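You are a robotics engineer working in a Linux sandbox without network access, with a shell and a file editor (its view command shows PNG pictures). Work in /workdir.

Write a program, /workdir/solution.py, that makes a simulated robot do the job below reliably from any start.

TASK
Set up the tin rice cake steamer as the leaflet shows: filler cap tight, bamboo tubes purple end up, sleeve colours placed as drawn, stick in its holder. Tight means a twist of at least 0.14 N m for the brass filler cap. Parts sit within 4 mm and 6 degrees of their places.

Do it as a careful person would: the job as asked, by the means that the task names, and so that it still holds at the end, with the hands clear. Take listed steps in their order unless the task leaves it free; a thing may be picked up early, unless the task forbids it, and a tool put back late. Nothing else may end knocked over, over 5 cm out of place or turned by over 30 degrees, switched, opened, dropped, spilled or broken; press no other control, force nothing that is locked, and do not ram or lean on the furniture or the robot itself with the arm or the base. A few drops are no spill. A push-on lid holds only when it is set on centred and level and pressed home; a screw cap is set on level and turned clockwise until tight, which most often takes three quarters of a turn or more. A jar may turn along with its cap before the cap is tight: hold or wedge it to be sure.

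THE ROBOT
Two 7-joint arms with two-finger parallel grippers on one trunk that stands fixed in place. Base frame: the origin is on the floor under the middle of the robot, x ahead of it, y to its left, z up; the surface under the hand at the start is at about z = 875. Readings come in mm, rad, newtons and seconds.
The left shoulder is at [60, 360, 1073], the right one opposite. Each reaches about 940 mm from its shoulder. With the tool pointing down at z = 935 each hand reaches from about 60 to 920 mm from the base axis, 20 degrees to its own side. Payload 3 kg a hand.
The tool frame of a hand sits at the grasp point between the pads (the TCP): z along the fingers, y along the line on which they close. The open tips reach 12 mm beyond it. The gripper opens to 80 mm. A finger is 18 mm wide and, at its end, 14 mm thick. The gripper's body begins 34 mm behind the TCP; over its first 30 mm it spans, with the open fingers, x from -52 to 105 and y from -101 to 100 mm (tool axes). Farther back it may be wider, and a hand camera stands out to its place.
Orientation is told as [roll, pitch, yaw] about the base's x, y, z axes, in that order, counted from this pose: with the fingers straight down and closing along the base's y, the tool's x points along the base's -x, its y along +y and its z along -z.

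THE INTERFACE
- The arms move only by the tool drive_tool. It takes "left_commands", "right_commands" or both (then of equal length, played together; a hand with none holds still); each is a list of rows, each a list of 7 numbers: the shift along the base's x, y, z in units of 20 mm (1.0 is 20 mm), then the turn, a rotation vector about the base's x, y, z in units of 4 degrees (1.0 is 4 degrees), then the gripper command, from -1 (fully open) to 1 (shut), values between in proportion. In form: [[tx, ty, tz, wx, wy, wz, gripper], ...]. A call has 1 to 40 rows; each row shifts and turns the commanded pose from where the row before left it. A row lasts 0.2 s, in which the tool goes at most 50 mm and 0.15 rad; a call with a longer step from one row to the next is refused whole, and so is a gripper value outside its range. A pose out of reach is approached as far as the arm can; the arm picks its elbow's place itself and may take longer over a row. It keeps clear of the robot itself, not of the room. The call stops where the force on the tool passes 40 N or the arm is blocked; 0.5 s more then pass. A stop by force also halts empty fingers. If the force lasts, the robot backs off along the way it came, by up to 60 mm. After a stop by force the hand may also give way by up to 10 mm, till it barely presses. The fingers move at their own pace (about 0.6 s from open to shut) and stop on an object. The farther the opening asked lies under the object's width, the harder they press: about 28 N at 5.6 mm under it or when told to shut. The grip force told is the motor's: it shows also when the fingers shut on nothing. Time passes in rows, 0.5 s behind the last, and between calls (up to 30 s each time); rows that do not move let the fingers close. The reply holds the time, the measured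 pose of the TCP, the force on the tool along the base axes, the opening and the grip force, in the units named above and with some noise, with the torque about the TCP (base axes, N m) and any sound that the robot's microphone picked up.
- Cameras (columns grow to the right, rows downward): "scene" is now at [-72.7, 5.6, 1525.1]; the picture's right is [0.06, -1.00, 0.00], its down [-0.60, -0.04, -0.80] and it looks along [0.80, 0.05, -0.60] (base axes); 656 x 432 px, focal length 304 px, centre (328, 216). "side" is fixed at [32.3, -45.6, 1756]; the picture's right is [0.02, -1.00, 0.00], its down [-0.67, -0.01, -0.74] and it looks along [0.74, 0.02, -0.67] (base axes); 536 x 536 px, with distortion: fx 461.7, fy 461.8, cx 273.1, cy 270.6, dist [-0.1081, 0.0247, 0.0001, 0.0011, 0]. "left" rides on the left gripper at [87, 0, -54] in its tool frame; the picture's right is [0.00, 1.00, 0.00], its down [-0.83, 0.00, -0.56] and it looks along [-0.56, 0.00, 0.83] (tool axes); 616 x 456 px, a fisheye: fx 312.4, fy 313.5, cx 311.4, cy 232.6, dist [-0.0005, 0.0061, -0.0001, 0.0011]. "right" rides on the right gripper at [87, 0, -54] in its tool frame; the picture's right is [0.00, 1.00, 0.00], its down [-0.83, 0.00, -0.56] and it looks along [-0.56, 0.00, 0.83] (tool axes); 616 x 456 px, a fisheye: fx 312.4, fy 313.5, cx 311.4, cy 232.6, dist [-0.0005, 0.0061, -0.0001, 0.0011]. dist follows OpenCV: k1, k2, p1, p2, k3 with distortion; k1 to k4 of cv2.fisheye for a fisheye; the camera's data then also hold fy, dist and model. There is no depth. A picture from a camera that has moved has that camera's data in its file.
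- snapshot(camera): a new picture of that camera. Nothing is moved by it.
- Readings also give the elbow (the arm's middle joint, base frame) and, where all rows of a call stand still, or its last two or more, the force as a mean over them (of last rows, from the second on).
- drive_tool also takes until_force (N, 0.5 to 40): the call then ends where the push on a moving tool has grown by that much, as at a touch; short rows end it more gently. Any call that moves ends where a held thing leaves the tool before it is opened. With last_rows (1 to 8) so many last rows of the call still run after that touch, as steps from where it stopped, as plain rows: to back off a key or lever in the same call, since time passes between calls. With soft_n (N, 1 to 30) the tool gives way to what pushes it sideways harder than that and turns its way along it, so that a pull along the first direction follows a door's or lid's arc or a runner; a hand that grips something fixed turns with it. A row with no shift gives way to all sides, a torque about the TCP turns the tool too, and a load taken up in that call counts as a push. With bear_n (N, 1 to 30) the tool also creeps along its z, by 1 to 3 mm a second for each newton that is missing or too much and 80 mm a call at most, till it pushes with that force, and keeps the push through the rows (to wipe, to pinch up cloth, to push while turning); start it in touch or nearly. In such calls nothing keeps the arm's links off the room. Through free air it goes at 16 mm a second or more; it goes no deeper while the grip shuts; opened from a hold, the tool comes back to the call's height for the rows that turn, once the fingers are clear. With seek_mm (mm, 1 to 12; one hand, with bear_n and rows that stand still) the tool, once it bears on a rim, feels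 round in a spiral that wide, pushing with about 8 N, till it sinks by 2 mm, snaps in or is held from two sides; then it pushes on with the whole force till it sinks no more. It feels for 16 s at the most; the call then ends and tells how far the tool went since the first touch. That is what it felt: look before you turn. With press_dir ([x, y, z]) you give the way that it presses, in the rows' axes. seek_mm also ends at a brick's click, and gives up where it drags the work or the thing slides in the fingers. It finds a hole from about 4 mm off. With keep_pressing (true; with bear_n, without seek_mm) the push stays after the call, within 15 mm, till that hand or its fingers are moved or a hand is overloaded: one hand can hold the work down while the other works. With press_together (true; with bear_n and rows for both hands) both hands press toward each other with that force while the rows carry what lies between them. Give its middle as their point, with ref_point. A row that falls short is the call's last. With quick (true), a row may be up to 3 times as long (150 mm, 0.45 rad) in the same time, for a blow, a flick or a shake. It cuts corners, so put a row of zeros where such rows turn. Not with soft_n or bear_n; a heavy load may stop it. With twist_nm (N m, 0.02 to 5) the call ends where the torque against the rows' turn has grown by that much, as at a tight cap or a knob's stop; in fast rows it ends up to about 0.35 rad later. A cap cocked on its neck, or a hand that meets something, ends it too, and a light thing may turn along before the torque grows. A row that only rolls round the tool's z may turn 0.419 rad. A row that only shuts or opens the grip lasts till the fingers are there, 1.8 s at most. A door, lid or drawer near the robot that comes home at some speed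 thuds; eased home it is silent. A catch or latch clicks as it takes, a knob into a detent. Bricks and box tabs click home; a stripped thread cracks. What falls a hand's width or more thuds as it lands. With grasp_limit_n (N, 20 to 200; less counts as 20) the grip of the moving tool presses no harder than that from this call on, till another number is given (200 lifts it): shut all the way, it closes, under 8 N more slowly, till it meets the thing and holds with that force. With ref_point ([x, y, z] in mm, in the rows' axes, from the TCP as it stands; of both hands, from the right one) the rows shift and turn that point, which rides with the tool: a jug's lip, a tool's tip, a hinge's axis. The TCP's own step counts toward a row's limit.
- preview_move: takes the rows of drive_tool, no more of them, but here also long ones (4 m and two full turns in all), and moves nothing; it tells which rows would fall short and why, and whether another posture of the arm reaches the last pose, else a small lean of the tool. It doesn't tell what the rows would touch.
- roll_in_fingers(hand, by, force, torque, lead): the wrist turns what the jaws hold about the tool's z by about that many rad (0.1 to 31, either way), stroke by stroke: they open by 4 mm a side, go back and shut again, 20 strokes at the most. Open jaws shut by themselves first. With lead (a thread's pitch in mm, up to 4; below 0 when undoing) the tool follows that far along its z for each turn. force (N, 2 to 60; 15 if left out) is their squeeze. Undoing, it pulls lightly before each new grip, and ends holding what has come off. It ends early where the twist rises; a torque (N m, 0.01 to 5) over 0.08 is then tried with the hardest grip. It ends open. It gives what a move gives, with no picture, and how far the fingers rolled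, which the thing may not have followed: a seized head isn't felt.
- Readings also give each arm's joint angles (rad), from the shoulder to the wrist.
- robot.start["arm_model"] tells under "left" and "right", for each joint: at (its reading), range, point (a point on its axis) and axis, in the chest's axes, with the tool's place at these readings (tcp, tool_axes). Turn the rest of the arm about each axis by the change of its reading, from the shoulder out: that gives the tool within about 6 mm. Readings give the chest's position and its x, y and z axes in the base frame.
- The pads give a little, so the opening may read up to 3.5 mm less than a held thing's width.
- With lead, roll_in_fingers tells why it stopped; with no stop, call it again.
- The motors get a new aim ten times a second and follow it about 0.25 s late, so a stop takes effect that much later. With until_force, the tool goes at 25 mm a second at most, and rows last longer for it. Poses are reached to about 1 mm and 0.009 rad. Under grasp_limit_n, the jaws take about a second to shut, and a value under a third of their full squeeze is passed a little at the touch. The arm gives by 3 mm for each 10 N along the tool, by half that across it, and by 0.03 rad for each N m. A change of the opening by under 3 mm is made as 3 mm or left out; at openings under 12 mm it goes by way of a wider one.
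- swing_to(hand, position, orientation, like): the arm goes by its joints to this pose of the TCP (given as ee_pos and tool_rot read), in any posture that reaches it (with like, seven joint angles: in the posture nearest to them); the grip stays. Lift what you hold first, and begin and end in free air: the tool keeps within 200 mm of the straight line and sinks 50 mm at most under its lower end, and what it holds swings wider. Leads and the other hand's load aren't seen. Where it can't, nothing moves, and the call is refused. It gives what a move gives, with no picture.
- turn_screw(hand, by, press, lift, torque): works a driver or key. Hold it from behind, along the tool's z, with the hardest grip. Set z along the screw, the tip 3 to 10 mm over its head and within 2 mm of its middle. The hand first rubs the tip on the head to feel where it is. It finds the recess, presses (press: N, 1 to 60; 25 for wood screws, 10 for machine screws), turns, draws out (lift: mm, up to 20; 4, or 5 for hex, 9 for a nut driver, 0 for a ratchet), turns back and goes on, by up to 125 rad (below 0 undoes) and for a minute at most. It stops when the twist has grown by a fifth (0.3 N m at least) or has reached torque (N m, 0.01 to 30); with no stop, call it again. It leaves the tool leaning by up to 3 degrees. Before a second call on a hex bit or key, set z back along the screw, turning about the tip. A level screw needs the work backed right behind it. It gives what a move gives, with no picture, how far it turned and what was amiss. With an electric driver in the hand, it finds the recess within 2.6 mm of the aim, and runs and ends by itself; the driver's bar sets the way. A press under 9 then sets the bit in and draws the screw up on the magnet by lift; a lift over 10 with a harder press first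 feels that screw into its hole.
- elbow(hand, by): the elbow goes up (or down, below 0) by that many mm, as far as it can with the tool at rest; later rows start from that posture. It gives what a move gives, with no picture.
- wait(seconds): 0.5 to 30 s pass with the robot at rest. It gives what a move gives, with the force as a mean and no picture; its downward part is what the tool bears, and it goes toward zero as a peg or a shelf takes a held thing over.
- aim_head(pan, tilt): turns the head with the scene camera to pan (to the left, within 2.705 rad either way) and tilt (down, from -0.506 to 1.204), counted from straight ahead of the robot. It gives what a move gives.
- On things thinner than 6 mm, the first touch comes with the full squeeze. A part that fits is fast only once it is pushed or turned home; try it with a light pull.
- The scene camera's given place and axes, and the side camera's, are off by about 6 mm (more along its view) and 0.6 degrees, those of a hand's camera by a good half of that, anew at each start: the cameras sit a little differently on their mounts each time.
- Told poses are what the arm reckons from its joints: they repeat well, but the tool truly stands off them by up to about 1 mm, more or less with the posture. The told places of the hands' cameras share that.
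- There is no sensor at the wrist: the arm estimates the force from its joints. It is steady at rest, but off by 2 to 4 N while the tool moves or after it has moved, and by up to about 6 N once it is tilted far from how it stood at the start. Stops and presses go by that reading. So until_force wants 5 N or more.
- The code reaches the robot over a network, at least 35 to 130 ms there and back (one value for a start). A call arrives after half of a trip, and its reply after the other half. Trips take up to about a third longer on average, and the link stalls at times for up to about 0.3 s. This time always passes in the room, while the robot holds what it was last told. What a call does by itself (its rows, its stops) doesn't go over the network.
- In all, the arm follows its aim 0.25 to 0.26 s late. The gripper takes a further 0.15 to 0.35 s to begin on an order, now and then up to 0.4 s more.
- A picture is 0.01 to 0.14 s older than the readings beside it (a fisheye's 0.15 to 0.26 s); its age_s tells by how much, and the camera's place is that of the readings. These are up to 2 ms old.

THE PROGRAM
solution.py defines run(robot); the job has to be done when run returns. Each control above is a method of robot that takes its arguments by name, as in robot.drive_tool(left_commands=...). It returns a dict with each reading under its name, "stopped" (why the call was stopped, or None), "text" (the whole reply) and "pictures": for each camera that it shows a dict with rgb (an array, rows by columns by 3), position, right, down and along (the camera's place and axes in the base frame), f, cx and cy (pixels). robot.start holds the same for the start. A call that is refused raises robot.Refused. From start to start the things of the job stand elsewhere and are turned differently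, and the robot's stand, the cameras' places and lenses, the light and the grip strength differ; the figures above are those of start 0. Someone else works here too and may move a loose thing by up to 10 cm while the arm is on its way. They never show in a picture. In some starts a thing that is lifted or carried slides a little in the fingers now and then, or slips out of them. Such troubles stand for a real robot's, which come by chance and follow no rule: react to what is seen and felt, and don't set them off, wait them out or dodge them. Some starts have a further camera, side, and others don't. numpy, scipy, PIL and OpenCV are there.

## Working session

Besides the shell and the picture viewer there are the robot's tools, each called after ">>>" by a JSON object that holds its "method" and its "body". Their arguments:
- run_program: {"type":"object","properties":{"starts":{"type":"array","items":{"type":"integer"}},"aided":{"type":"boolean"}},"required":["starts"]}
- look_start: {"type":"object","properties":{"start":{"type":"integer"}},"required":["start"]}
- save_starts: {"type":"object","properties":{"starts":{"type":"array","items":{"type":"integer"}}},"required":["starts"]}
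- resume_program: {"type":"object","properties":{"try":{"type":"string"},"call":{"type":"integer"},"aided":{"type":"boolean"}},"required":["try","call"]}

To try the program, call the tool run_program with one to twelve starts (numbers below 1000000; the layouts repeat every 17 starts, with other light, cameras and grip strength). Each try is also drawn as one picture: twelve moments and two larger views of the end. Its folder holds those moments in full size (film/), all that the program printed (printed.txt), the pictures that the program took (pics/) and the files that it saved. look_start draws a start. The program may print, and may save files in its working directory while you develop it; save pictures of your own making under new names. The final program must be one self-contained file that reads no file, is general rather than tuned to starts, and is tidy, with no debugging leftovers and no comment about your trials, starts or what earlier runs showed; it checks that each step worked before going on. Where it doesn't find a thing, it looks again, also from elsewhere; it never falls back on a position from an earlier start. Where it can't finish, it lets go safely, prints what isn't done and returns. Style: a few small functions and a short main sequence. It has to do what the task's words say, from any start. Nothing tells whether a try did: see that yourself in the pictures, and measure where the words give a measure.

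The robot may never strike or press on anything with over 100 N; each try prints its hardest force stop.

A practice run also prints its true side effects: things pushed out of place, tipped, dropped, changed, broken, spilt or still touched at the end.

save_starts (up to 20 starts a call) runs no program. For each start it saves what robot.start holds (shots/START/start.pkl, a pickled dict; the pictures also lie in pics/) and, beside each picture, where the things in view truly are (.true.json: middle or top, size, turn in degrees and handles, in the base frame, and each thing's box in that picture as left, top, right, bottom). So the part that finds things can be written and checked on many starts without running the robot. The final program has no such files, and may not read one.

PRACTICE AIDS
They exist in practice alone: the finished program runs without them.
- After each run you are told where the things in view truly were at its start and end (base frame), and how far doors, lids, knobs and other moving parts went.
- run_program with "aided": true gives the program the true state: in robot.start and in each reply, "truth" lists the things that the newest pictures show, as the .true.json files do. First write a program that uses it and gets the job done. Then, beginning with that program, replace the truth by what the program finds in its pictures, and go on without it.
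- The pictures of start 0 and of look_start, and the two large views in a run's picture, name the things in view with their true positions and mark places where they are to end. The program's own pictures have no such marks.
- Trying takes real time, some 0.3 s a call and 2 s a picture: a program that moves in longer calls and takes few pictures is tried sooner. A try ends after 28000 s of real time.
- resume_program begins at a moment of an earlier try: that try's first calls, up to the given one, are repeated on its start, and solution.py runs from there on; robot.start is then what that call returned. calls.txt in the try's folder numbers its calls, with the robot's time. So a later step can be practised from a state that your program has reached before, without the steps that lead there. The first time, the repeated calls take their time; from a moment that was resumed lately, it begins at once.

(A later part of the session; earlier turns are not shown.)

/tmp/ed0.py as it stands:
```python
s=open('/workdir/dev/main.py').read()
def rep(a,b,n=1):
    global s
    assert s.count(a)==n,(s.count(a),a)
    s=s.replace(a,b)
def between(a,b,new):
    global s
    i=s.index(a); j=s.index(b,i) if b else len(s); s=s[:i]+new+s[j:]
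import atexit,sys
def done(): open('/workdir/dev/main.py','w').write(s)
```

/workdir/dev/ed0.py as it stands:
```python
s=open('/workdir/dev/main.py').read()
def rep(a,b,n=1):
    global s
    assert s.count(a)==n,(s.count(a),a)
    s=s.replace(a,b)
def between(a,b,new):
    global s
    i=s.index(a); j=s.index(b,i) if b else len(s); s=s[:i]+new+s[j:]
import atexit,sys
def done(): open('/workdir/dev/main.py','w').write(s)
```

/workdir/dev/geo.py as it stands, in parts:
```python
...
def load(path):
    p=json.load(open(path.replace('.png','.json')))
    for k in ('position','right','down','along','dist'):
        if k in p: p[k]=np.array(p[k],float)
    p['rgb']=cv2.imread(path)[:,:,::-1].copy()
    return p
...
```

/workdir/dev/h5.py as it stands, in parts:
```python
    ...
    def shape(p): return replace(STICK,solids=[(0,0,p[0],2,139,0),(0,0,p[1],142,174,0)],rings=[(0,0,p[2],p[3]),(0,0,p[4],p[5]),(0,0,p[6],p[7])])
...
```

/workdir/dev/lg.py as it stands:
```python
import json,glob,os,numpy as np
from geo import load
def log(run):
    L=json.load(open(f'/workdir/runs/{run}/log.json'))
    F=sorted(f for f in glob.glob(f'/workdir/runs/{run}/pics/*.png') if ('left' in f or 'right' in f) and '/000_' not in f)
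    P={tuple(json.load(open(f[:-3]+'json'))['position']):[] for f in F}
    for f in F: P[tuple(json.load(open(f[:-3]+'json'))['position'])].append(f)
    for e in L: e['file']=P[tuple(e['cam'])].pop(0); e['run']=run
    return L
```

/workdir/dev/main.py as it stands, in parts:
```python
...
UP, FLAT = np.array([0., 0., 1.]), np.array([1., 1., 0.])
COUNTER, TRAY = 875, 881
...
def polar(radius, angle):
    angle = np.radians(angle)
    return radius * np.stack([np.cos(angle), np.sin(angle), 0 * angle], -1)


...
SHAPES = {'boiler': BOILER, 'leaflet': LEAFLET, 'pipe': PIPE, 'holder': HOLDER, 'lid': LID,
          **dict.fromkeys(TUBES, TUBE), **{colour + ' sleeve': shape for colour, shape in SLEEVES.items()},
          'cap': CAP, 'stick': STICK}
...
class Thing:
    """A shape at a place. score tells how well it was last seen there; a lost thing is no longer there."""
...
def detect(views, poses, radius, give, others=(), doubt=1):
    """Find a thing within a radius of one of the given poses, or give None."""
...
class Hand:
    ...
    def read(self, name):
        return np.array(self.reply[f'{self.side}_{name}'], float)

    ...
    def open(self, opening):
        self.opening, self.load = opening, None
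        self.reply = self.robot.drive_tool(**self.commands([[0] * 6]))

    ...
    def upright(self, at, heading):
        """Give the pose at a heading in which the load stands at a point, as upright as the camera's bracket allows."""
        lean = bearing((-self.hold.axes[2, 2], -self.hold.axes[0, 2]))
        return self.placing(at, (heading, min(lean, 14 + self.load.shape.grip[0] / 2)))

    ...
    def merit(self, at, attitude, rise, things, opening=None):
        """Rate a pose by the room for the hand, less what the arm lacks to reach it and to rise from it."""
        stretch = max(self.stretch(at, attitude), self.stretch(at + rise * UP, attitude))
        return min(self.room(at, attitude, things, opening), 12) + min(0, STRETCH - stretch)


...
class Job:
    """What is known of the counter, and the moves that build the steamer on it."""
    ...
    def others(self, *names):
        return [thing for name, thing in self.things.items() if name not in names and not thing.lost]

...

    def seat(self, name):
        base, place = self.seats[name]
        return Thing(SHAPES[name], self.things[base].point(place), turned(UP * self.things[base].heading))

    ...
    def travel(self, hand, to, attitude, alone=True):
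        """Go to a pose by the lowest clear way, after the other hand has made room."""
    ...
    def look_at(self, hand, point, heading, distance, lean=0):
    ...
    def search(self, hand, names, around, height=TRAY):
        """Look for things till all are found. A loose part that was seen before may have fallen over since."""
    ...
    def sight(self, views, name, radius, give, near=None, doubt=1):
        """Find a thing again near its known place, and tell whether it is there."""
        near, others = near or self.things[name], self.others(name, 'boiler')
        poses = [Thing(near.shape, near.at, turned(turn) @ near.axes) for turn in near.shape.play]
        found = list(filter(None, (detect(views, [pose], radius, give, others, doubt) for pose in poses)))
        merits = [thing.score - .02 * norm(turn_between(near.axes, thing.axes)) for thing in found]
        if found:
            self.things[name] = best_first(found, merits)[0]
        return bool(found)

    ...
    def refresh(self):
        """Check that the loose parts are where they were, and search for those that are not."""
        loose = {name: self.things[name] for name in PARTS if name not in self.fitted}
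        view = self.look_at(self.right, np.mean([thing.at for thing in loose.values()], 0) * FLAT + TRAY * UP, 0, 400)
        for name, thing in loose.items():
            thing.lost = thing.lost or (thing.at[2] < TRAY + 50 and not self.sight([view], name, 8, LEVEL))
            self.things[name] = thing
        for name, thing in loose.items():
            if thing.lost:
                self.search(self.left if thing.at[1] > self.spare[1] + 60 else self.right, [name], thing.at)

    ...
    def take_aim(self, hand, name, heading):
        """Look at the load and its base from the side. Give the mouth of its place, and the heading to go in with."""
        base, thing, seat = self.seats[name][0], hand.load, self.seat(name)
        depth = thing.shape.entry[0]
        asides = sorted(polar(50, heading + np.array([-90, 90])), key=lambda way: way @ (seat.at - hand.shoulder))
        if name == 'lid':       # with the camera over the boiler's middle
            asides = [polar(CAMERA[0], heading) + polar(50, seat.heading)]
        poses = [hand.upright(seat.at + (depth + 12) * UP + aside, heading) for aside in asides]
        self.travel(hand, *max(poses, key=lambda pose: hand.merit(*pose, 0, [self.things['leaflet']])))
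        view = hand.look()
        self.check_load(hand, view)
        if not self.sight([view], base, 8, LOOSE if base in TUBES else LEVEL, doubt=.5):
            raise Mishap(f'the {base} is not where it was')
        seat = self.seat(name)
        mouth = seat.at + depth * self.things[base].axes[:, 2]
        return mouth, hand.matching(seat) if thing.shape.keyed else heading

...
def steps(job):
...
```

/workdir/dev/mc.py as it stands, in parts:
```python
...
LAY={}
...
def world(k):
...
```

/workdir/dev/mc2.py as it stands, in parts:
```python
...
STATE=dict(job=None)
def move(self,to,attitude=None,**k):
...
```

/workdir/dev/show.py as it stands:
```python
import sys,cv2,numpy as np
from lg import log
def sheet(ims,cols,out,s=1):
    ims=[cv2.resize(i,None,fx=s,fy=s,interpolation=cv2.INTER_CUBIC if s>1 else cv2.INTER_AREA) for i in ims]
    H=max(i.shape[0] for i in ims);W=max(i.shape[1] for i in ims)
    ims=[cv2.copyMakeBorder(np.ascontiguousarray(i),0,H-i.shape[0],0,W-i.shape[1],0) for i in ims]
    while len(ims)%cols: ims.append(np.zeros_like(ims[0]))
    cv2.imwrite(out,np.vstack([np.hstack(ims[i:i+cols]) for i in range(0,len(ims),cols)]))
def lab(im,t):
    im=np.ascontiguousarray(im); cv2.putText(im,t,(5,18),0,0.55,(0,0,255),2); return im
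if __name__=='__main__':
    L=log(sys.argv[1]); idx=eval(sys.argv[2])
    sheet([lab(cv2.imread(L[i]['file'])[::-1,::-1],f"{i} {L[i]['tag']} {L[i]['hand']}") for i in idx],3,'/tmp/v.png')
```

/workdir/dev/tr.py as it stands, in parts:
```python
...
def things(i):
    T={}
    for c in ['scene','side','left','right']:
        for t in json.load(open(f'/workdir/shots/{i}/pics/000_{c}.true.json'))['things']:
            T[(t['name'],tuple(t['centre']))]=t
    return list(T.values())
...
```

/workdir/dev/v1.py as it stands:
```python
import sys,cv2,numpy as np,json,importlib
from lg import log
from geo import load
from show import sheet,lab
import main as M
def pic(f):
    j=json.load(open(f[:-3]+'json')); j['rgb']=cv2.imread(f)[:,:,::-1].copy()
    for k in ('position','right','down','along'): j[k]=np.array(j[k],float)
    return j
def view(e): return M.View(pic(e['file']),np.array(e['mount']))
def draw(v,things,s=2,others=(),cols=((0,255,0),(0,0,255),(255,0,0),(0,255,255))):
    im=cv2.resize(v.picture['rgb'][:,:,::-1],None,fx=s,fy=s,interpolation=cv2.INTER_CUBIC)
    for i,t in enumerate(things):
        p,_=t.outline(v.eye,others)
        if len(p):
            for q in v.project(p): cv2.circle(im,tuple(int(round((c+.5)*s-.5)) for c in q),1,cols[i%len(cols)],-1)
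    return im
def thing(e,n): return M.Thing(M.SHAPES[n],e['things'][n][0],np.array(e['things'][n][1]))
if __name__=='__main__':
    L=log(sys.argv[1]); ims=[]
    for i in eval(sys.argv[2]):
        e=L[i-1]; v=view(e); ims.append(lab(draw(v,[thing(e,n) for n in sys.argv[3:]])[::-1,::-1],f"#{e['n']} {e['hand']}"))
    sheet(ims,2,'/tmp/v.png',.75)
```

```bash
cd /workdir; for k in 76 79; do echo "=== $k"; grep -v "^ " runs/054_start$k/out.txt | cut -c1-100 | tail -22; done; echo; sed -n '/TIPPED stick/,$p' runs/054_start76/out.txt | grep -v "LOW\|POSTURE\|by sight" | cut -c1-200 | head -40
```

```text
=== 76
STEP put in the left tube 658.4 cpu 70
put in the left tube: dropped on purpose
put in the left tube: it has slid too far in the fingers
STEP put in the right tube 925.1 cpu 129
STEP put in the front tube 992.2 cpu 132
STEP put in the yellow sleeve 1059.3 cpu 136
STEP put in the blue sleeve 1134.6 cpu 139
STEP put in the red sleeve 1208.3 cpu 142
put in the red sleeve: dropped on purpose
STEP put in the stick 1420.3 cpu 198
put in the stick: dropped on purpose
put in the stick: it slipped out of the fingers
put in the stick: the right arm did not get through
While lifting the hand: the right arm did not get through
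put in the stick: the right arm did not get through
put in the stick: the right arm did not get through
While lifting the hand: the right arm did not get through
put in the stick: the right arm did not get through
put in the stick: the right arm did not get through
While lifting the hand: the right arm did not get through
put in the stick: the right arm did not get through
Not done: put in the stick, and all that follows it.
=== 79
STEP find the parts 0.0 cpu 0
STEP read the leaflet 73.1 cpu 26
STEP put on the lid 80.2 cpu 26
STEP put on the cap 134.4 cpu 29
put on the cap: it slipped out of the fingers
put on the cap: it is no longer there
STEP tighten the cap 348.0 cpu 41
STEP put in the left tube 523.0 cpu 43
STEP put in the right tube 591.2 cpu 46
STEP put in the front tube 660.0 cpu 49
put in the front tube: dropped on purpose
put in the front tube: it has slid too far in the fingers
put in the front tube: it has slid too far in the fingers
put in the front tube: it has slid too far in the fingers
put in the front tube: there is no room to stand it up
put in the front tube: the fingers met something
put in the front tube: it has rolled away
put in the front tube: it has slid too far in the fingers
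Not done: put in the front tube, and all that follows it.

  TIPPED stick [715.2  -1.9 880.9] [([737.0, 22.0, 889.0], 87)]
put in the stick: dropped on purpose
   SHORT right travel [ 620.2  -23.8 1196.6] to [ 619.1  -23.9 1198.4] [ 0.1 -0.1] F [-0.4  1.  -0.8] w 80.0  [0.087, 0.367, 0.586, 1.316, -0.199, 1.52, 0.651]
   SEE stick #144 right r200 0.59 by search [656.6  -7.2 887.1] d tilt 88.7 ERR [2.  0.1 0.1] tt 87 57.1s
   SEE stick #146 left r14 0.69 by search [654.6  -9.7 885. ] d[-2.  -2.4 -2.2] tilt 87.5 ERR [-0.2 -1.9 -0.2] tt 87 0.1s
   CHOOSE left [803.9  44.5 901. ] [20. 15.] room 12.1 stretch 687
   LOAD stick #149 left 0.59 tcp in thing [ -7.2  -3.7 159.5] tilt 86.3 w 14.6 ERR [ 1.2 -1.5 -1.1] tt 87
   CHOOSE left [615.8  70.  907.3] [-207.3   15. ] room 18.4 stretch 605
   SHORT left travel [ 616.4   71.3 1014.3] to [ 615.8   70.  1015.3] [-207.2   15.1] F [-0.3 -0.3  0.4] w 14.6  [-0.367, 0.829, 1.199, 1.506, -0.682, 1.588, -2.726]
   STOP left put_down [616.6  69.5 897.3] to [615.8  70.  889.3] [-207.6   14.6] F [ 1.6  1.2 -0.6] w 14.6 stopped in row 19 (left hand): the force on t 
   SEE stick #150 left r14 0.57 by lay_aside [757.8  -6.3 886.3] d[ 0.1 -2.7 -2.7] tilt 88.8 ERR [ 0.6 -1.3  1. ] tt 88 0.1s
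   CHOOSE left [617.4  68.3 898.5] [-208.  -48.] room 8.8 stretch 418
   SHORT left travel [614.4  66.9 955.4] to [617.4  68.3 953.5] [-208.   -47.7] F [ 2.1  0.1 -1.4] w 28.8  [-0.393, 0.454, 0.791, 2.068, -2.234, 0.134, -1.229]
   LOAD stick #153 left 0.48 tcp in thing [ -4.5  -7.1 158.7] tilt 87.6 w 14.8 ERR [ 0.2 -1.  -1.2] tt 88
   CHOOSE left [ 626.8  225.9 1057.7] [17.2 39.6] room 23.3 stretch 433
   SHORT left travel [ 613.3  272.8 1182.8] to [ 612.   273.7 1183.2] [16.9 39.8] F [ 2.2 -0.3 -0.5] w 14.8  [-2.203, 0.358, 2.473, 2.265, -0.908, 0.721, 1.101]
   SHORT left travel [ 612.2  272.4 1140.3] to [ 612.   273.7 1129.7] [17.  40.2] F [ 1.2  1.6 22.3] w 14.8  [-2.199, 0.316, 2.428, 2.33, -0.986, 0.614, 1.197]
   LOAD stick #154 left 0.64 tcp in thing [ -8.8   1.8 158.2] tilt 0.3 w 14.8 ERR [ 1.  -1.4 -0.4] tt 1
   STOP left insert [ 623.8  227.9 1117. ] to [ 624.2  226.6 1127.2] [17.6 39.3] F [-0.9  0.3 -1.3] w 0.0 stopped in row 4 (left hand): the held thing  
put in the stick: it slipped out of the fingers
   SHORT right travel [ 464.3  211.5 1159.2] to [ 462.9  230.6 1158.2] [-0.4 19.5] F [-0.2 -0.4 -1.7] w 80.0  [0.349, 0.478, 0.888, 1.421, -0.7, 1.311, 1.316]
put in the stick: the right arm did not get through
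   SHORT right clear_hands [ 464.4  211.3 1163.5] to [ 464.3  211.5 1209.2] [-0.4 19.4] F [-0.2 -0.7 -1.3] w 80.0  [0.351, 0.476, 0.888, 1.412, -0.696, 1.319, 1.309]
While lifting the hand: the right arm did not get through
   SHORT right travel [ 465.   208.6 1160.1] to [ 462.9  230.6 1158.2] [ 0.  19.1] F [ 0.7  0.2 -1.5] w 80.0  [0.337, 0.487, 0.908, 1.414, -0.709, 1.332, 1.304]
put in the stick: the right arm did not get through
   SHORT right travel [ 463.6  209.3 1159. ] to [ 462.9  230.6 1158.2] [ 0.  19.2] F [ 0.6  0.5 -1.7] w 80.0  [0.288, 0.51, 0.981, 1.422, -0.749, 1.339, 1.328]
put in the stick: the right arm did not get through
   SHORT right clear_hands [ 463.7  209.3 1164.9] to [ 463.6  209.3 1209. ] [ 0.1 19.1] F [-0.2  1.3 -1.8] w 80.0  [0.293, 0.508, 0.979, 1.408, -0.745, 1.353, 1.319]
While lifting the hand: the right arm did not get through
   SHORT right travel [ 463.8  208.5 1160.3] to [ 462.9  230.6 1158.2] [-0.1 19.3] F [ 0.7  1.  -0.6] w 80.0  [0.26, 0.52, 1.021, 1.428, -0.771, 1.346, 1.34]
put in the stick: the right arm did not get through
   SHORT right travel [ 464.8  205.5 1159.8] to [ 462.9  230.6 1158.2] [-0.2 19.2] F [-0.3  0.4 -2. ] w 80.0  [0.25, 0.524, 1.033, 1.429, -0.778, 1.354, 1.339]
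put in the stick: the right arm did not get through
   SHORT right clear_hands [ 465.   205.5 1162.6] to [ 464.8  205.5 1209.8] [-0.2 19.2] F [-0.1  0.5 -2. ] w 80.0  [0.25, 0.522, 1.033, 1.422, -0.775, 1.358, 1.335]
While lifting the hand: the right arm did not get through
   SHORT left travel [ 634.6  281.9 1209.7] to [ 634.6  281.4 1211.2] [20.  12.3] F [ 0.7  0.3 -0.2] w 79.4  [-0.3, -0.073, 0.447, 1.845, -0.068, 1.173, 0.518]
   SHORT right travel [ 464.1  203.7 1160. ] to [ 462.9  230.6 1158.2] [ 0. 19.] F [-0.3 -0.5 -1.9] w 80.0  [0.237, 0.517, 1.038, 1.44, -0.77, 1.347, 1.335]
put in the stick: the right arm did not get through
Not done: put in the stick, and all that follows it.
```

```bash
cd /workdir; sed -n '/TIPPED front tube/,$p' runs/054_start79/out.txt | grep -v "LOW\|POSTURE\|SHORT.*travel" | awk '!/by sight/ || /tube/' | cut -c1-190 | head -70
```

```text
  TIPPED front tube [726.8 -91.2 881. ] [([613.0, -46.0, 896.0], 90)]
put in the front tube: dropped on purpose
   SEE tube #72 right r200 0.70 by search [ 605.9 -121.5  894.1] d tilt 88.3 ERR [-1.4 -0.7  0.3] tt 90 44.7s
   SEE tube #74 right r14 0.63 by search [ 606.  -121.6  895.5] d[ 0.1 -0.1  1.4] tilt 89.5 ERR [-1.  -0.8  0.2] tt 90 0.1s
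   SEE sleeve #76 right r300 0.66 by search [755.9  14.6 881.3] d tilt 0.3 ERR [-1.   0.5  0.3] tt 0 2.0s
   CHOOSE left [616.4  10.  898.3] [85.5  0. ] room 11.3 stretch 577
   SEE tube #78 left r14 0.92 by sight [ 607.2 -121.   896.1] d[1.1 0.6 0.6] tilt 89.4 ERR [ 0.4 -0.3  0.9] tt 90 0.0s
   LOAD tube #79 left 0.78 tcp in thing [ -2.3  -0.1 131.6] tilt 89.6 w 28.7 ERR [0.3 0.2 0.3] tt 90
   CHOOSE left [656.7 -99.9 899.2] [-109.7    0. ] room 12.2 stretch 671
   STOP left put_down [656.8 -99.9 900. ] to [656.7 -99.9 881.2] [-110.    -0.1] F [1.4 1.3 1. ] w 28.7 stopped in row 15 (left hand): the force on t 
   SEE tube #80 right r14 0.57 by lay_aside [703.7  23.8 896.1] d[1.9 0.  0.1] tilt 89.7 ERR [-1.3  0.4  0.5] tt 90 0.1s
   CHOOSE right [ 657.9 -100.   898.3] [-110.3    0. ] room 11.3 stretch 571
   SEE tube #82 right r14 0.76 by sight [703.9  24.8 896.6] d[0.2 1.  0.6] tilt 89.7 ERR [-0.9  1.4  1. ] tt 90 0.0s
   SHORT right pick [ 659.1 -100.1  942.5] to [658.4 -99.1 943.8] [-109.8    0.1] F [0.1 0.6 0.1] w 28.7  [0.995, 0.557, -0.672, 1.768, 0.41, 0.963, 2.073]
   LOAD tube #83 right 0.54 tcp in thing [ -0.8   0.6 126. ] tilt 89.5 w 28.7 ERR [-3.2 -4.9  1.4] tt 90
   CHOOSE right [637.3 -80.1 897.7] [220.3   0.1] room 10.7 stretch 560
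   STOP right put_down [637.8 -80.5 898.2] to [637.3 -80.1 879.7] [220.6  -0. ] F [-0.6  1.   2.5] w 28.7 stopped in row 15 (right hand): the force on  
   SEE tube #84 right r14 0.59 by lay_aside [735.3   7.2 896.1] d[2.2 5.3 0.1] tilt 89.9 ERR [-0.8 -0.4  0.3] tt 90 0.1s
   CHOOSE right [634.8 -78.4 897.9] [220.4   0. ] room 10.9 stretch 560
   SEE tube #86 right r14 0.74 by sight [728.7   2.3 896.8] d[-6.6 -4.9  0.7] tilt 89.9 ERR [-7.4 -5.4  1. ] tt 90 0.0s
  MISHAP check_load: it has slid too far in the fingers
put in the front tube: it has slid too far in the fingers
   STOP right put_down [617.9 -94.  899.1] to [617.5 -93.5 881.9] [220.5  -0.2] F [0.1 0.8 0.7] w 28.7 stopped in row 16 (right hand): the force on  
   SEE tube #90 right r8 0.64 by sight [724.1  -2.9 896.5] d[-4.9 -4.7 -0. ] tilt 89.9 ERR [-0.6 -0.1  0.6] tt 90 0.0s
   CHOOSE right [628.7 -83.9 898.2] [220.5  15. ] room 9.3 stretch 608
   SEE tube #91 right r14 0.85 by sight [724.4  -2.3 896.7] d[-4.7 -4.1  0.2] tilt 89.9 ERR [-0.4  0.7  0.9] tt 90 0.0s
   LOAD tube #92 right 0.55 tcp in thing [ -1.1   1.5 131. ] tilt 89.6 w 29.1 ERR [-0.5  0.5  0.4] tt 90
   CHOOSE right [633.5 -83.4 898.6] [220.3  15. ] room 9.7 stretch 611
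   STOP right put_down [633.9 -83.5 898.5] to [633.5 -83.4 880.6] [220.5  15. ] F [ 1.1 -0.3  0.8] w 29.1 stopped in row 16 (right hand): the force on  
   SEE tube #93 right r14 0.59 by lay_aside [735.   -0.4 896.2] d[ 1.9 -2.5  0.2] tilt 89.8 ERR [-1.2  0.1  0.4] tt 90 0.1s
   CHOOSE right [634.3 -85.7 898.1] [220.3  15. ] room 9.2 stretch 613
   SEE tube #95 right r14 0.71 by sight [726.1  -7.1 896.7] d[-8.9 -6.6  0.5] tilt 89.8 ERR [-10.   -6.6   1. ] tt 90 0.0s
   LOAD tube #96 right 0.41 tcp in thing [ -2.    0.5 131. ] tilt 89.2 w 28.7 ERR [-10.2  -6.8  -0.1] tt 90
   CHOOSE right [633.5 -83.3 899.9] [220.3  15. ] room 10.9 stretch 612
   STOP right put_down [635.4 -83.2 941.3] to [633.5 -83.3 881.9] [219.9   9.7] F [1.8 0.6 0.6] w 28.9 stopped in row 4 (right hand): the force on t 
   STOP right put_down [638.  -82.5 945.6] to [635.3 -83.3 881.9] [220.4  11.3] F [0.3 0.1 0.9] w 28.9 stopped in row 2 (right hand): the force on t 
   STOP right put_down [631.  -83.  899.3] to [631.7 -83.3 881.9] [220.3  15.4] F [1.2 1.  1.1] w 28.9 stopped in row 15 (right hand): the force on  
   SEE tube #97 right r14 0.59 by lay_aside [740.4  12.  896.4] d[9.9 9.9 0.4] tilt 90.0 ERR [-0.9 -0.3  0.5] tt 90 0.1s
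   CHOOSE right [639.5 -73.  898. ] [220.1   0. ] room 11.0 stretch 566
   SEE tube #99 right r14 0.74 by sight [731.3   4.7 896.7] d[-9.2 -7.4  0.2] tilt 89.9 ERR [-10.1  -7.7   0.8] tt 90 0.0s
  MISHAP check_load: it has slid too far in the fingers
put in the front tube: it has slid too far in the fingers
   STOP right put_down [625.  -86.8 898.2] to [624.2 -86.4 880.4] [219.9   0.2] F [0.1 0.1 1.3] w 28.7 stopped in row 16 (right hand): the force on  
   SEE tube #103 right r8 0.55 by sight [735.5   3.5 895.9] d[ 3.2 -0.4 -0. ] tilt 90.0 ERR [-0.8  0.2 -0. ] tt 90 0.0s
   CHOOSE right [631.1 -80.8 897.5] [219.9  15. ] room 8.6 stretch 612
   SEE tube #104 right r14 0.68 by sight [726.7  -3.5 896.6] d[-5.7 -7.4  0.7] tilt 89.9 ERR [-9.7 -6.8  0.7] tt 90 0.0s
   LOAD tube #105 right 0.41 tcp in thing [  1.    3.3 139. ] tilt 90.2 w 29.1 ERR [-3.9 -3.8 -1. ] tt 90
   CHOOSE right [626.6 -87.5 899. ] [220.3  15. ] room 10.0 stretch 603
   STOP right put_down [626.5 -87.9 897. ] to [626.6 -87.5 881. ] [220.2  15.2] F [2.  0.3 1.2] w 29.1 stopped in row 15 (right hand): the force on  
   SEE tube #106 right r14 0.61 by lay_aside [738.5   2.1 896.1] d[5.3 0.9 0.1] tilt 89.8 ERR [-1.3  0.3  0.4] tt 90 0.1s
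   CHOOSE right [636.7 -82.  898.1] [219.6   0. ] room 10.8 stretch 560
   SEE tube #108 right r14 0.80 by sight [731.7  -2.9 896.7] d[-6.8 -4.9  0.6] tilt 89.8 ERR [-8.1 -4.7  1. ] tt 90 0.0s
   SHORT right pick [629.6 -87.2 897. ] to [630.  -87.1 898.7] [219.6  -0.1] F [0.4 0.  0.8] w 44.0  [-0.026, 0.524, 0.511, 1.89, -0.34, 0.815, -3.168]
  MISHAP check_load: it has slid too far in the fingers
put in the front tube: it has slid too far in the fingers
   STOP right put_down [623.9 -93.1 897. ] to [623.2 -92.7 881.8] [219.6  -0.1] F [ 1.  -0.1  0.3] w 28.7 stopped in row 17 (right hand): the force on  
   SEE tube #112 right r8 0.62 by sight [728.    0.7 893.9] d[-4.4  4.   0. ] tilt 88.7 ERR [-0.8  0.  -0.4] tt 90 0.0s
   CHOOSE right [630.8 -87.5 898.4] [219.6  15. ] room 9.5 stretch 609
   SEE tube #113 right r14 0.81 by sight [729.6   3.2 894.4] d[-2.8  6.5  0.5] tilt 88.8 ERR [ 0.8  2.4 -0. ] tt 90 0.0s
   LOAD tube #114 right 0.50 tcp in thing [ -2.1   0.2 135. ] tilt 89.0 w 28.9 ERR [2.9 4.5 0.5] tt 90
   CHOOSE right [630.3 -85.7 900.6] [220.3  15. ] room 11.6 stretch 608
   STOP right put_down [631.8 -85.7 898.8] to [630.3 -85.7 882.6] [220.1  14.9] F [0.1 0.7 1.7] w 28.9 stopped in row 16 (right hand): the force on  
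   SEE tube #115 right r14 0.53 by lay_aside [730.3  -3.5 895.9] d[-4.4 -5.  -0.1] tilt 89.8 ERR [-0.4 -0.3  0.1] tt 90 0.1s
   CHOOSE right [628.6 -87.6 897.7] [219.6  15. ] room 8.8 stretch 607
   SEE tube #117 right r14 0.64 by sight [719.5 -11.5 896. ] d[-10.8  -8.    0.1] tilt 89.7 ERR [-11.2  -8.4   0.4] tt 90 0.0s
   STOP right pick [618.1 -95.9 899.3] to [617.9 -95.8 898.2] [219.6  14.8] F [1.9 1.  2.2] w 43.9 stopped in row 7 (right hand): the force on t 
   LOAD tube #118 right 0.44 tcp in thing [ -3.1   1.6 134. ] tilt 89.1 w 28.9 ERR [-10.1  -6.7  -0. ] tt 90
   CHOOSE right [631.4 -85.4 901.5] [220.2  14.8] room 12.6 stretch 608
   STOP right put_down [631.4 -85.5 899.4] to [631.4 -85.4 883.5] [220.1  14.6] F [ 0.  -0.9  2.9] w 28.9 stopped in row 16 (right hand): the force on  
   SEE tube #119 right r14 0.60 by lay_aside [742.9   8.1 895.9] d[ 9.6  6.6 -0.1] tilt 89.9 ERR [-0.9  0.3 -0. ] tt 90 0.1s
```

```bash
cd /workdir; dev/py - <<'E'
from v1 import *
L=log('054_start79'); ims=[]
for i in (117,108,113,115):
    e=L[i-1]; v=view(e); n=L[i]
    ts=[thing(e,'front tube'),thing(n,'front tube')] if i!=115 else [thing(n,'front tube')]
    ims.append(lab(draw(v,ts)[::-1,::-1],f"#{e['n']} {e['hand']} {e['att']}"))
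sheet(ims,2,'/tmp/v.png',.7)
E
```

```text
(no output)
```

View /tmp/v.png

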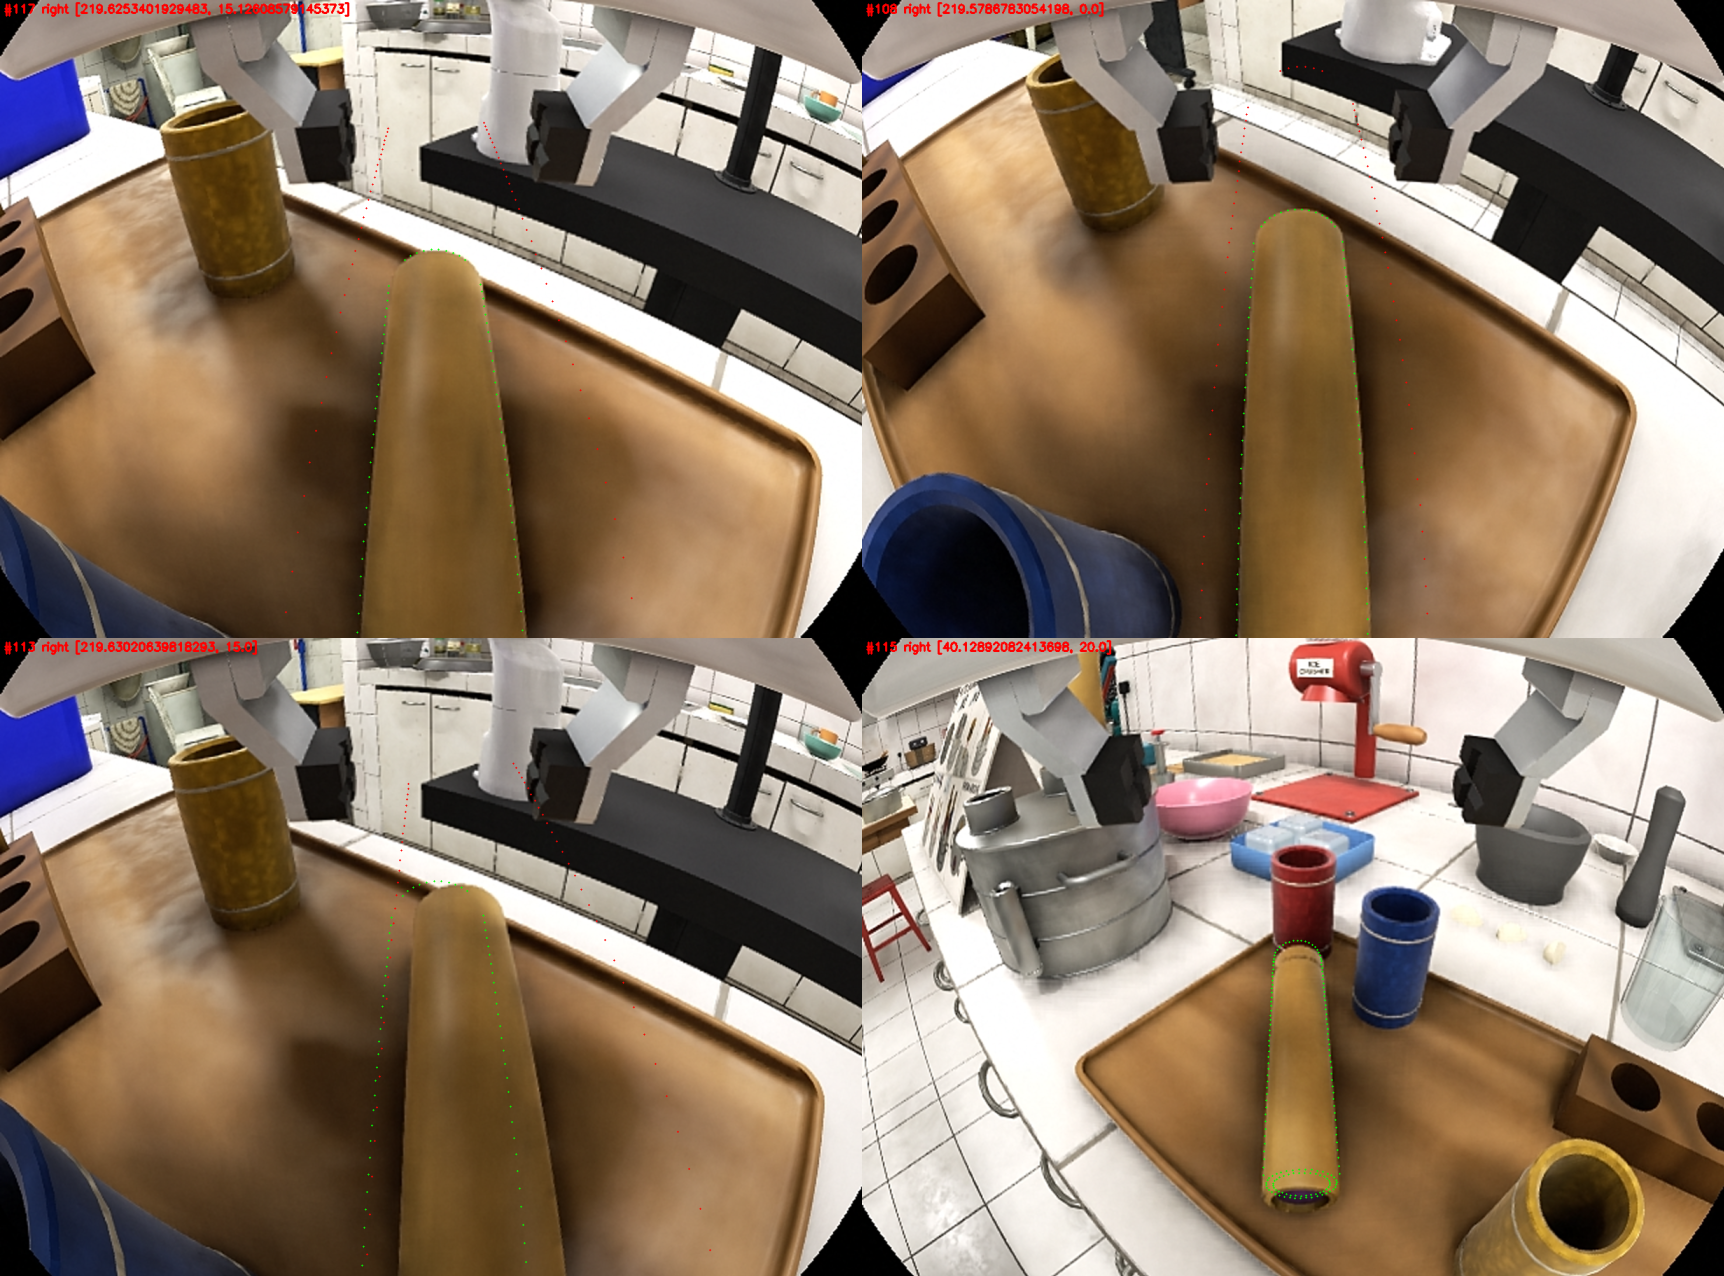

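```bash
cd /workdir; dev/py - <<'E'
exec(open('/workdir/dev/ed0.py').read())
rep("""        found = list(filter(None, (detect(views, [pose], radius, give, others, doubt) for pose in poses)))
""","""        found = [detect(views, [pose], reach, give, others, doubt) for pose, reach in product(poses, (radius, 0))]
        found = list(filter(None, found))
""")
rep("""        self.travel(hand, *max(poses, key=lambda pose: hand.merit(*pose, 0, [self.things['leaflet']])))
""","""        self.travel(hand, *max(poses, key=lambda pose: min(3, hand.merit(*pose, 0, self.others(name)))))
""")
rep("""        view = self.look_at(self.right, np.mean([thing.at for thing in loose.values()], 0) * FLAT + TRAY * UP, 0, 400)
""","""        middle = np.mean([thing.at for thing in loose.values()], 0) * FLAT + TRAY * UP
        view = self.look_at(self.looker(middle), middle, 0, 400)
""")
rep("""self.search(self.left if thing.at[1] > self.spare[1] + 60 else self.right, [name], thing.at)""","""self.search(self.looker(thing.at), [name], thing.at)""")
rep("""    def seat(self, name):""","""    def looker(self, at):
        return self.left if at[1] > self.spare[1] + 60 else self.right

    def seat(self, name):""")
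done()
E
cat dev/mc.py | head -70
```

```text
"""Geometry-only Monte Carlo: the mover shifts one loose part; can every part still be fetched?"""
import sys,json,glob,pickle,numpy as np,collections,io,contextlib
import main as M
from main import *
from multiprocessing import Pool
class R:
    Refused=KeyError
    start=pickle.load(open('/workdir/shots/0/start.pkl','rb'))
def move(self,to,attitude=None,**k):
    if attitude is not None: self.attitude=np.array(attitude,float)
    self.at,self.axes=np.array(to,float),tool_axes(self.attitude)
    if self.load: self.load.at,self.load.axes=self.at+self.axes@self.hold.at,self.axes@self.hold.axes
    return False
def opn(self,o): self.opening,self.load=o,None; self.reply={**self.reply,self.side+'_width':o}
def grip(self,w): opn(self,w)
Hand.move=move; Hand.open=opn; Hand.grip=grip; Hand.look=lambda s:None; Hand.relax=lambda s:None
Hand.reaches=lambda s,h,l,a: max(s.stretch(h,a),s.stretch(l,a))<712
Job.sight=lambda *a,**k:True; Job.check_load=lambda *a:None
Job.travel=lambda s,h,to,att,alone=True: h.move(to,att)
Job.make_way=lambda *a:None
LAY={}
for f in sorted(glob.glob('/workdir/runs/04[24]_*/log.json')):
    k=int(f.split('start')[1].split('/')[0])%17
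    L=json.load(open(f)); e=[e for e in L if 'rack' in e['things'] and 'read_leaflet' in e['caller']]
    if e and 'start67' not in f or '044' in f: LAY[k]=e[0]['things']
def world(k):
    j=Job(R()); T=LAY[k]
    for n,(at,ax) in T.items():
        if n!='rack': j.things[n]=Thing(SHAPES[n],at,np.array(ax))
    tubes=[j.things[n] for n in TUBES]
    j.things['rack']=rack_under(tubes,j.things['stick'])
    j.spare=j.things['lid'].at.copy()
    j.seats.update({c+' sleeve':(t,(0,0,24)) for c,t in zip(('yellow','blue','red'),TUBES)})
    u=unit((tubes[0].at-tubes[2].at)*FLAT); j.tray=Thing(LID,j.spare-118*u,turned(UP*(bearing(u)-90)))
    j.things['lid']=j.seat('lid'); j.fitted=['lid']; j.follow_lid()
    return j
def shift(j,name,rng):
    t=j.things[name]; r=t.shape.solids[0][2]
    for _ in range(300):
        at=t.at+polar(rng.uniform(50,100),rng.uniform(0,360)); l=j.tray.local(at)
        pts=np.array([at+UP*z for z in (5,20)])
        if abs(l[0])<96-r and abs(l[1])<216-r and all(o.distance(pts)>r+(0 if o is j.things['rack'] else 2) for o in j.others(name)):
            t.at=at; return True
ORDER=['cap',*TUBES,'yellow sleeve','blue sleeve','red sleeve','stick']
def one(seed):
    rng=np.random.default_rng(seed); k=int(rng.choice(list(LAY))); j=world(k)
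    when,who=CASES[seed%len(CASES)]
    if who=='any': who=str(rng.choice(list(SLEEVES)))+' sleeve'
    n0=[0]; sa=Job.set_aside
    for name in ORDER:
        try:
            if name==when:
                if who=='relay':
                    j.pick(j.right,name); j.set_aside(j.right,name); shift(j,name,rng); moved=name
                else: shift(j,who,rng); moved=who
                where=j.tray.local(j.things[moved].at)[:2].round()
            with contextlib.redirect_stdout(io.StringIO()):
                h=j.fetch(name)
        except Mishap as m: return (when,CASES[seed%len(CASES)][1]),f'{name}: {m}',seed,k,locals().get('where')
        h.load=None; j.fitted.append(name); j.follow_lid()
        for hand in (j.left,j.right): hand.move(hand.home,(0,0))
    return (when,CASES[seed%len(CASES)][1]),None,seed,k,None
CASES=[('cap','cap'),('cap','any'),('cap','relay'),('left tube','any'),('left tube','relay'),('yellow sleeve','any'),('yellow sleeve','relay')]
if __name__=='__main__':
    if len(sys.argv)>2: CASES[:]=[CASES[i] for i in eval(sys.argv[2])]
    C=collections.Counter(); F=collections.defaultdict(list)
    with Pool(2) as p:
        for case,err,seed,k,where in p.imap_unordered(one,range(int(sys.argv[1]))):
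            C[case]+=1
            if err: F[case,err].append((seed,k,where is not None and where.tolist()))
```

```bash
cd /workdir; cat > dev/mc3.py <<'E'
"""Normal layouts: merits of the two side-look poses (all things vs leaflet only)."""
import mc2
from mc2 import *
OUT=collections.defaultdict(list)
_aim=Job.take_aim
def aim(s,hand,name,heading):
    seat=s.seat(name); depth=hand.load.shape.entry[0]
    asides=sorted(polar(50,heading+np.array([-90,90])),key=lambda way: way@(seat.at-hand.shoulder))
    poses=[hand.upright(seat.at+(depth+12)*UP+a,heading) for a in asides]
    OUT[name].append([round(hand.merit(*p,0,s.others(name))) for p in poses])
    return _aim(s,hand,name,heading)
Job.take_aim=aim
for k in sorted(LAY):
    STATE['job']=None; j=world(k); T=LAY[k]; j.fitted=[]
    for n in ('pipe','holder'): del j.things[n]
    for n in ('lid','boiler'): j.things[n]=Thing(SHAPES[n],T[n][0],np.array(T[n][1]))
    STATE['job']=j
    for hand in (j.left,j.right): mc.move(hand,hand.home,(0,0))
    for title,f,*a in list(steps(j))[2:]: f(*a)
for n,v in OUT.items(): print(n,' '.join(f'{a}/{b}' for a,b in v))
E
dev/py dev/mc3.py; time dev/py dev/mc2.py 100
```

```text
lid 12/12 12/12 12/12 12/12 12/12 12/12 12/12 12/12 12/12 12/12 12/12 12/12 12/12 12/12 12/12 12/12 12/12
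cap 10/-10 12/-5 12/12 11/-3 12/12 12/12 12/12 11/12 10/12 12/12 12/12 12/12 12/12 12/12 11/-35 12/12 11/12
left tube 6/12 12/6 12/9 12/12 12/12 12/12 8/12 12/6 12/6 10/12 12/8 12/6 12/8 11/12 12/12 12/9 12/6
right tube 6/12 6/12 6/12 6/12 12/6 6/12 6/12 6/12 6/12 6/12 6/12 6/12 6/12 6/12 6/12 6/12 6/12
front tube 12/12 12/12 12/12 12/12 12/12 12/12 12/12 12/12 12/12 12/12 12/12 12/12 12/12 12/12 12/12 12/12 12/12
yellow sleeve 12/-8 12/9 12/12 12/12 12/12 12/12 12/12 12/12 12/12 12/12 12/12 12/12 12/12 12/12 12/-25 12/12 12/12
blue sleeve 12/-28 12/12 12/12 12/9 12/-5 12/-15 12/12 12/12 12/12 12/12 12/6 12/12 12/12 12/12 12/8 12/12 12/-18
red sleeve 12/12 12/12 12/12 12/12 12/12 12/12 12/12 12/12 12/12 12/12 12/12 12/12 12/12 12/12 12/12 12/12 12/12
stick 12/5 6/12 12/5 8/10 9/9 12/5 12/5 5/12 12/5 12/5 5/12 5/12 5/12 5/12 9/9 12/5 12/5
ok 86 [(0, (61, 16), 744), (1, (33, -63), 696), (3, (20, -59), 682), (2, (25, -60), 708), (4, (75, -11), 772), (5, (-90, -9), 611), (7, (94, 3), 765), (8, (-64, 26), 633), (9, (-51, -39), 689), (10, (29, -53), 691)]
tighten the cap: REACH tighten left 5 [(6, (69, -5), 809), (16, (59, 40), 797), (36, (55, -43), 791), (38, (-12, -61), 750), (76, (76, 41), 813)]
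tighten the cap: HIT screw_down left 7 [(13, (56, 29), 745), (20, (44, 31), 732), (25, (10, 49), 673), (46, (-8, 53), 655), (70, (19, 70), 687), (88, (26, 50), 689), (92, (-32, 43), 709)]
put on the lid: REACH take_aim left 1 [(40, (79, -30), 817)]
put in the stick: there is no room for the right hand 1 [(80, (50, 12), 738)]
real	4m38.618s
user	7m44.371s
sys	1m25.376s
```

```bash
cd /workdir; dev/buildtip 5
```

```text
1091 dev/main.py
```

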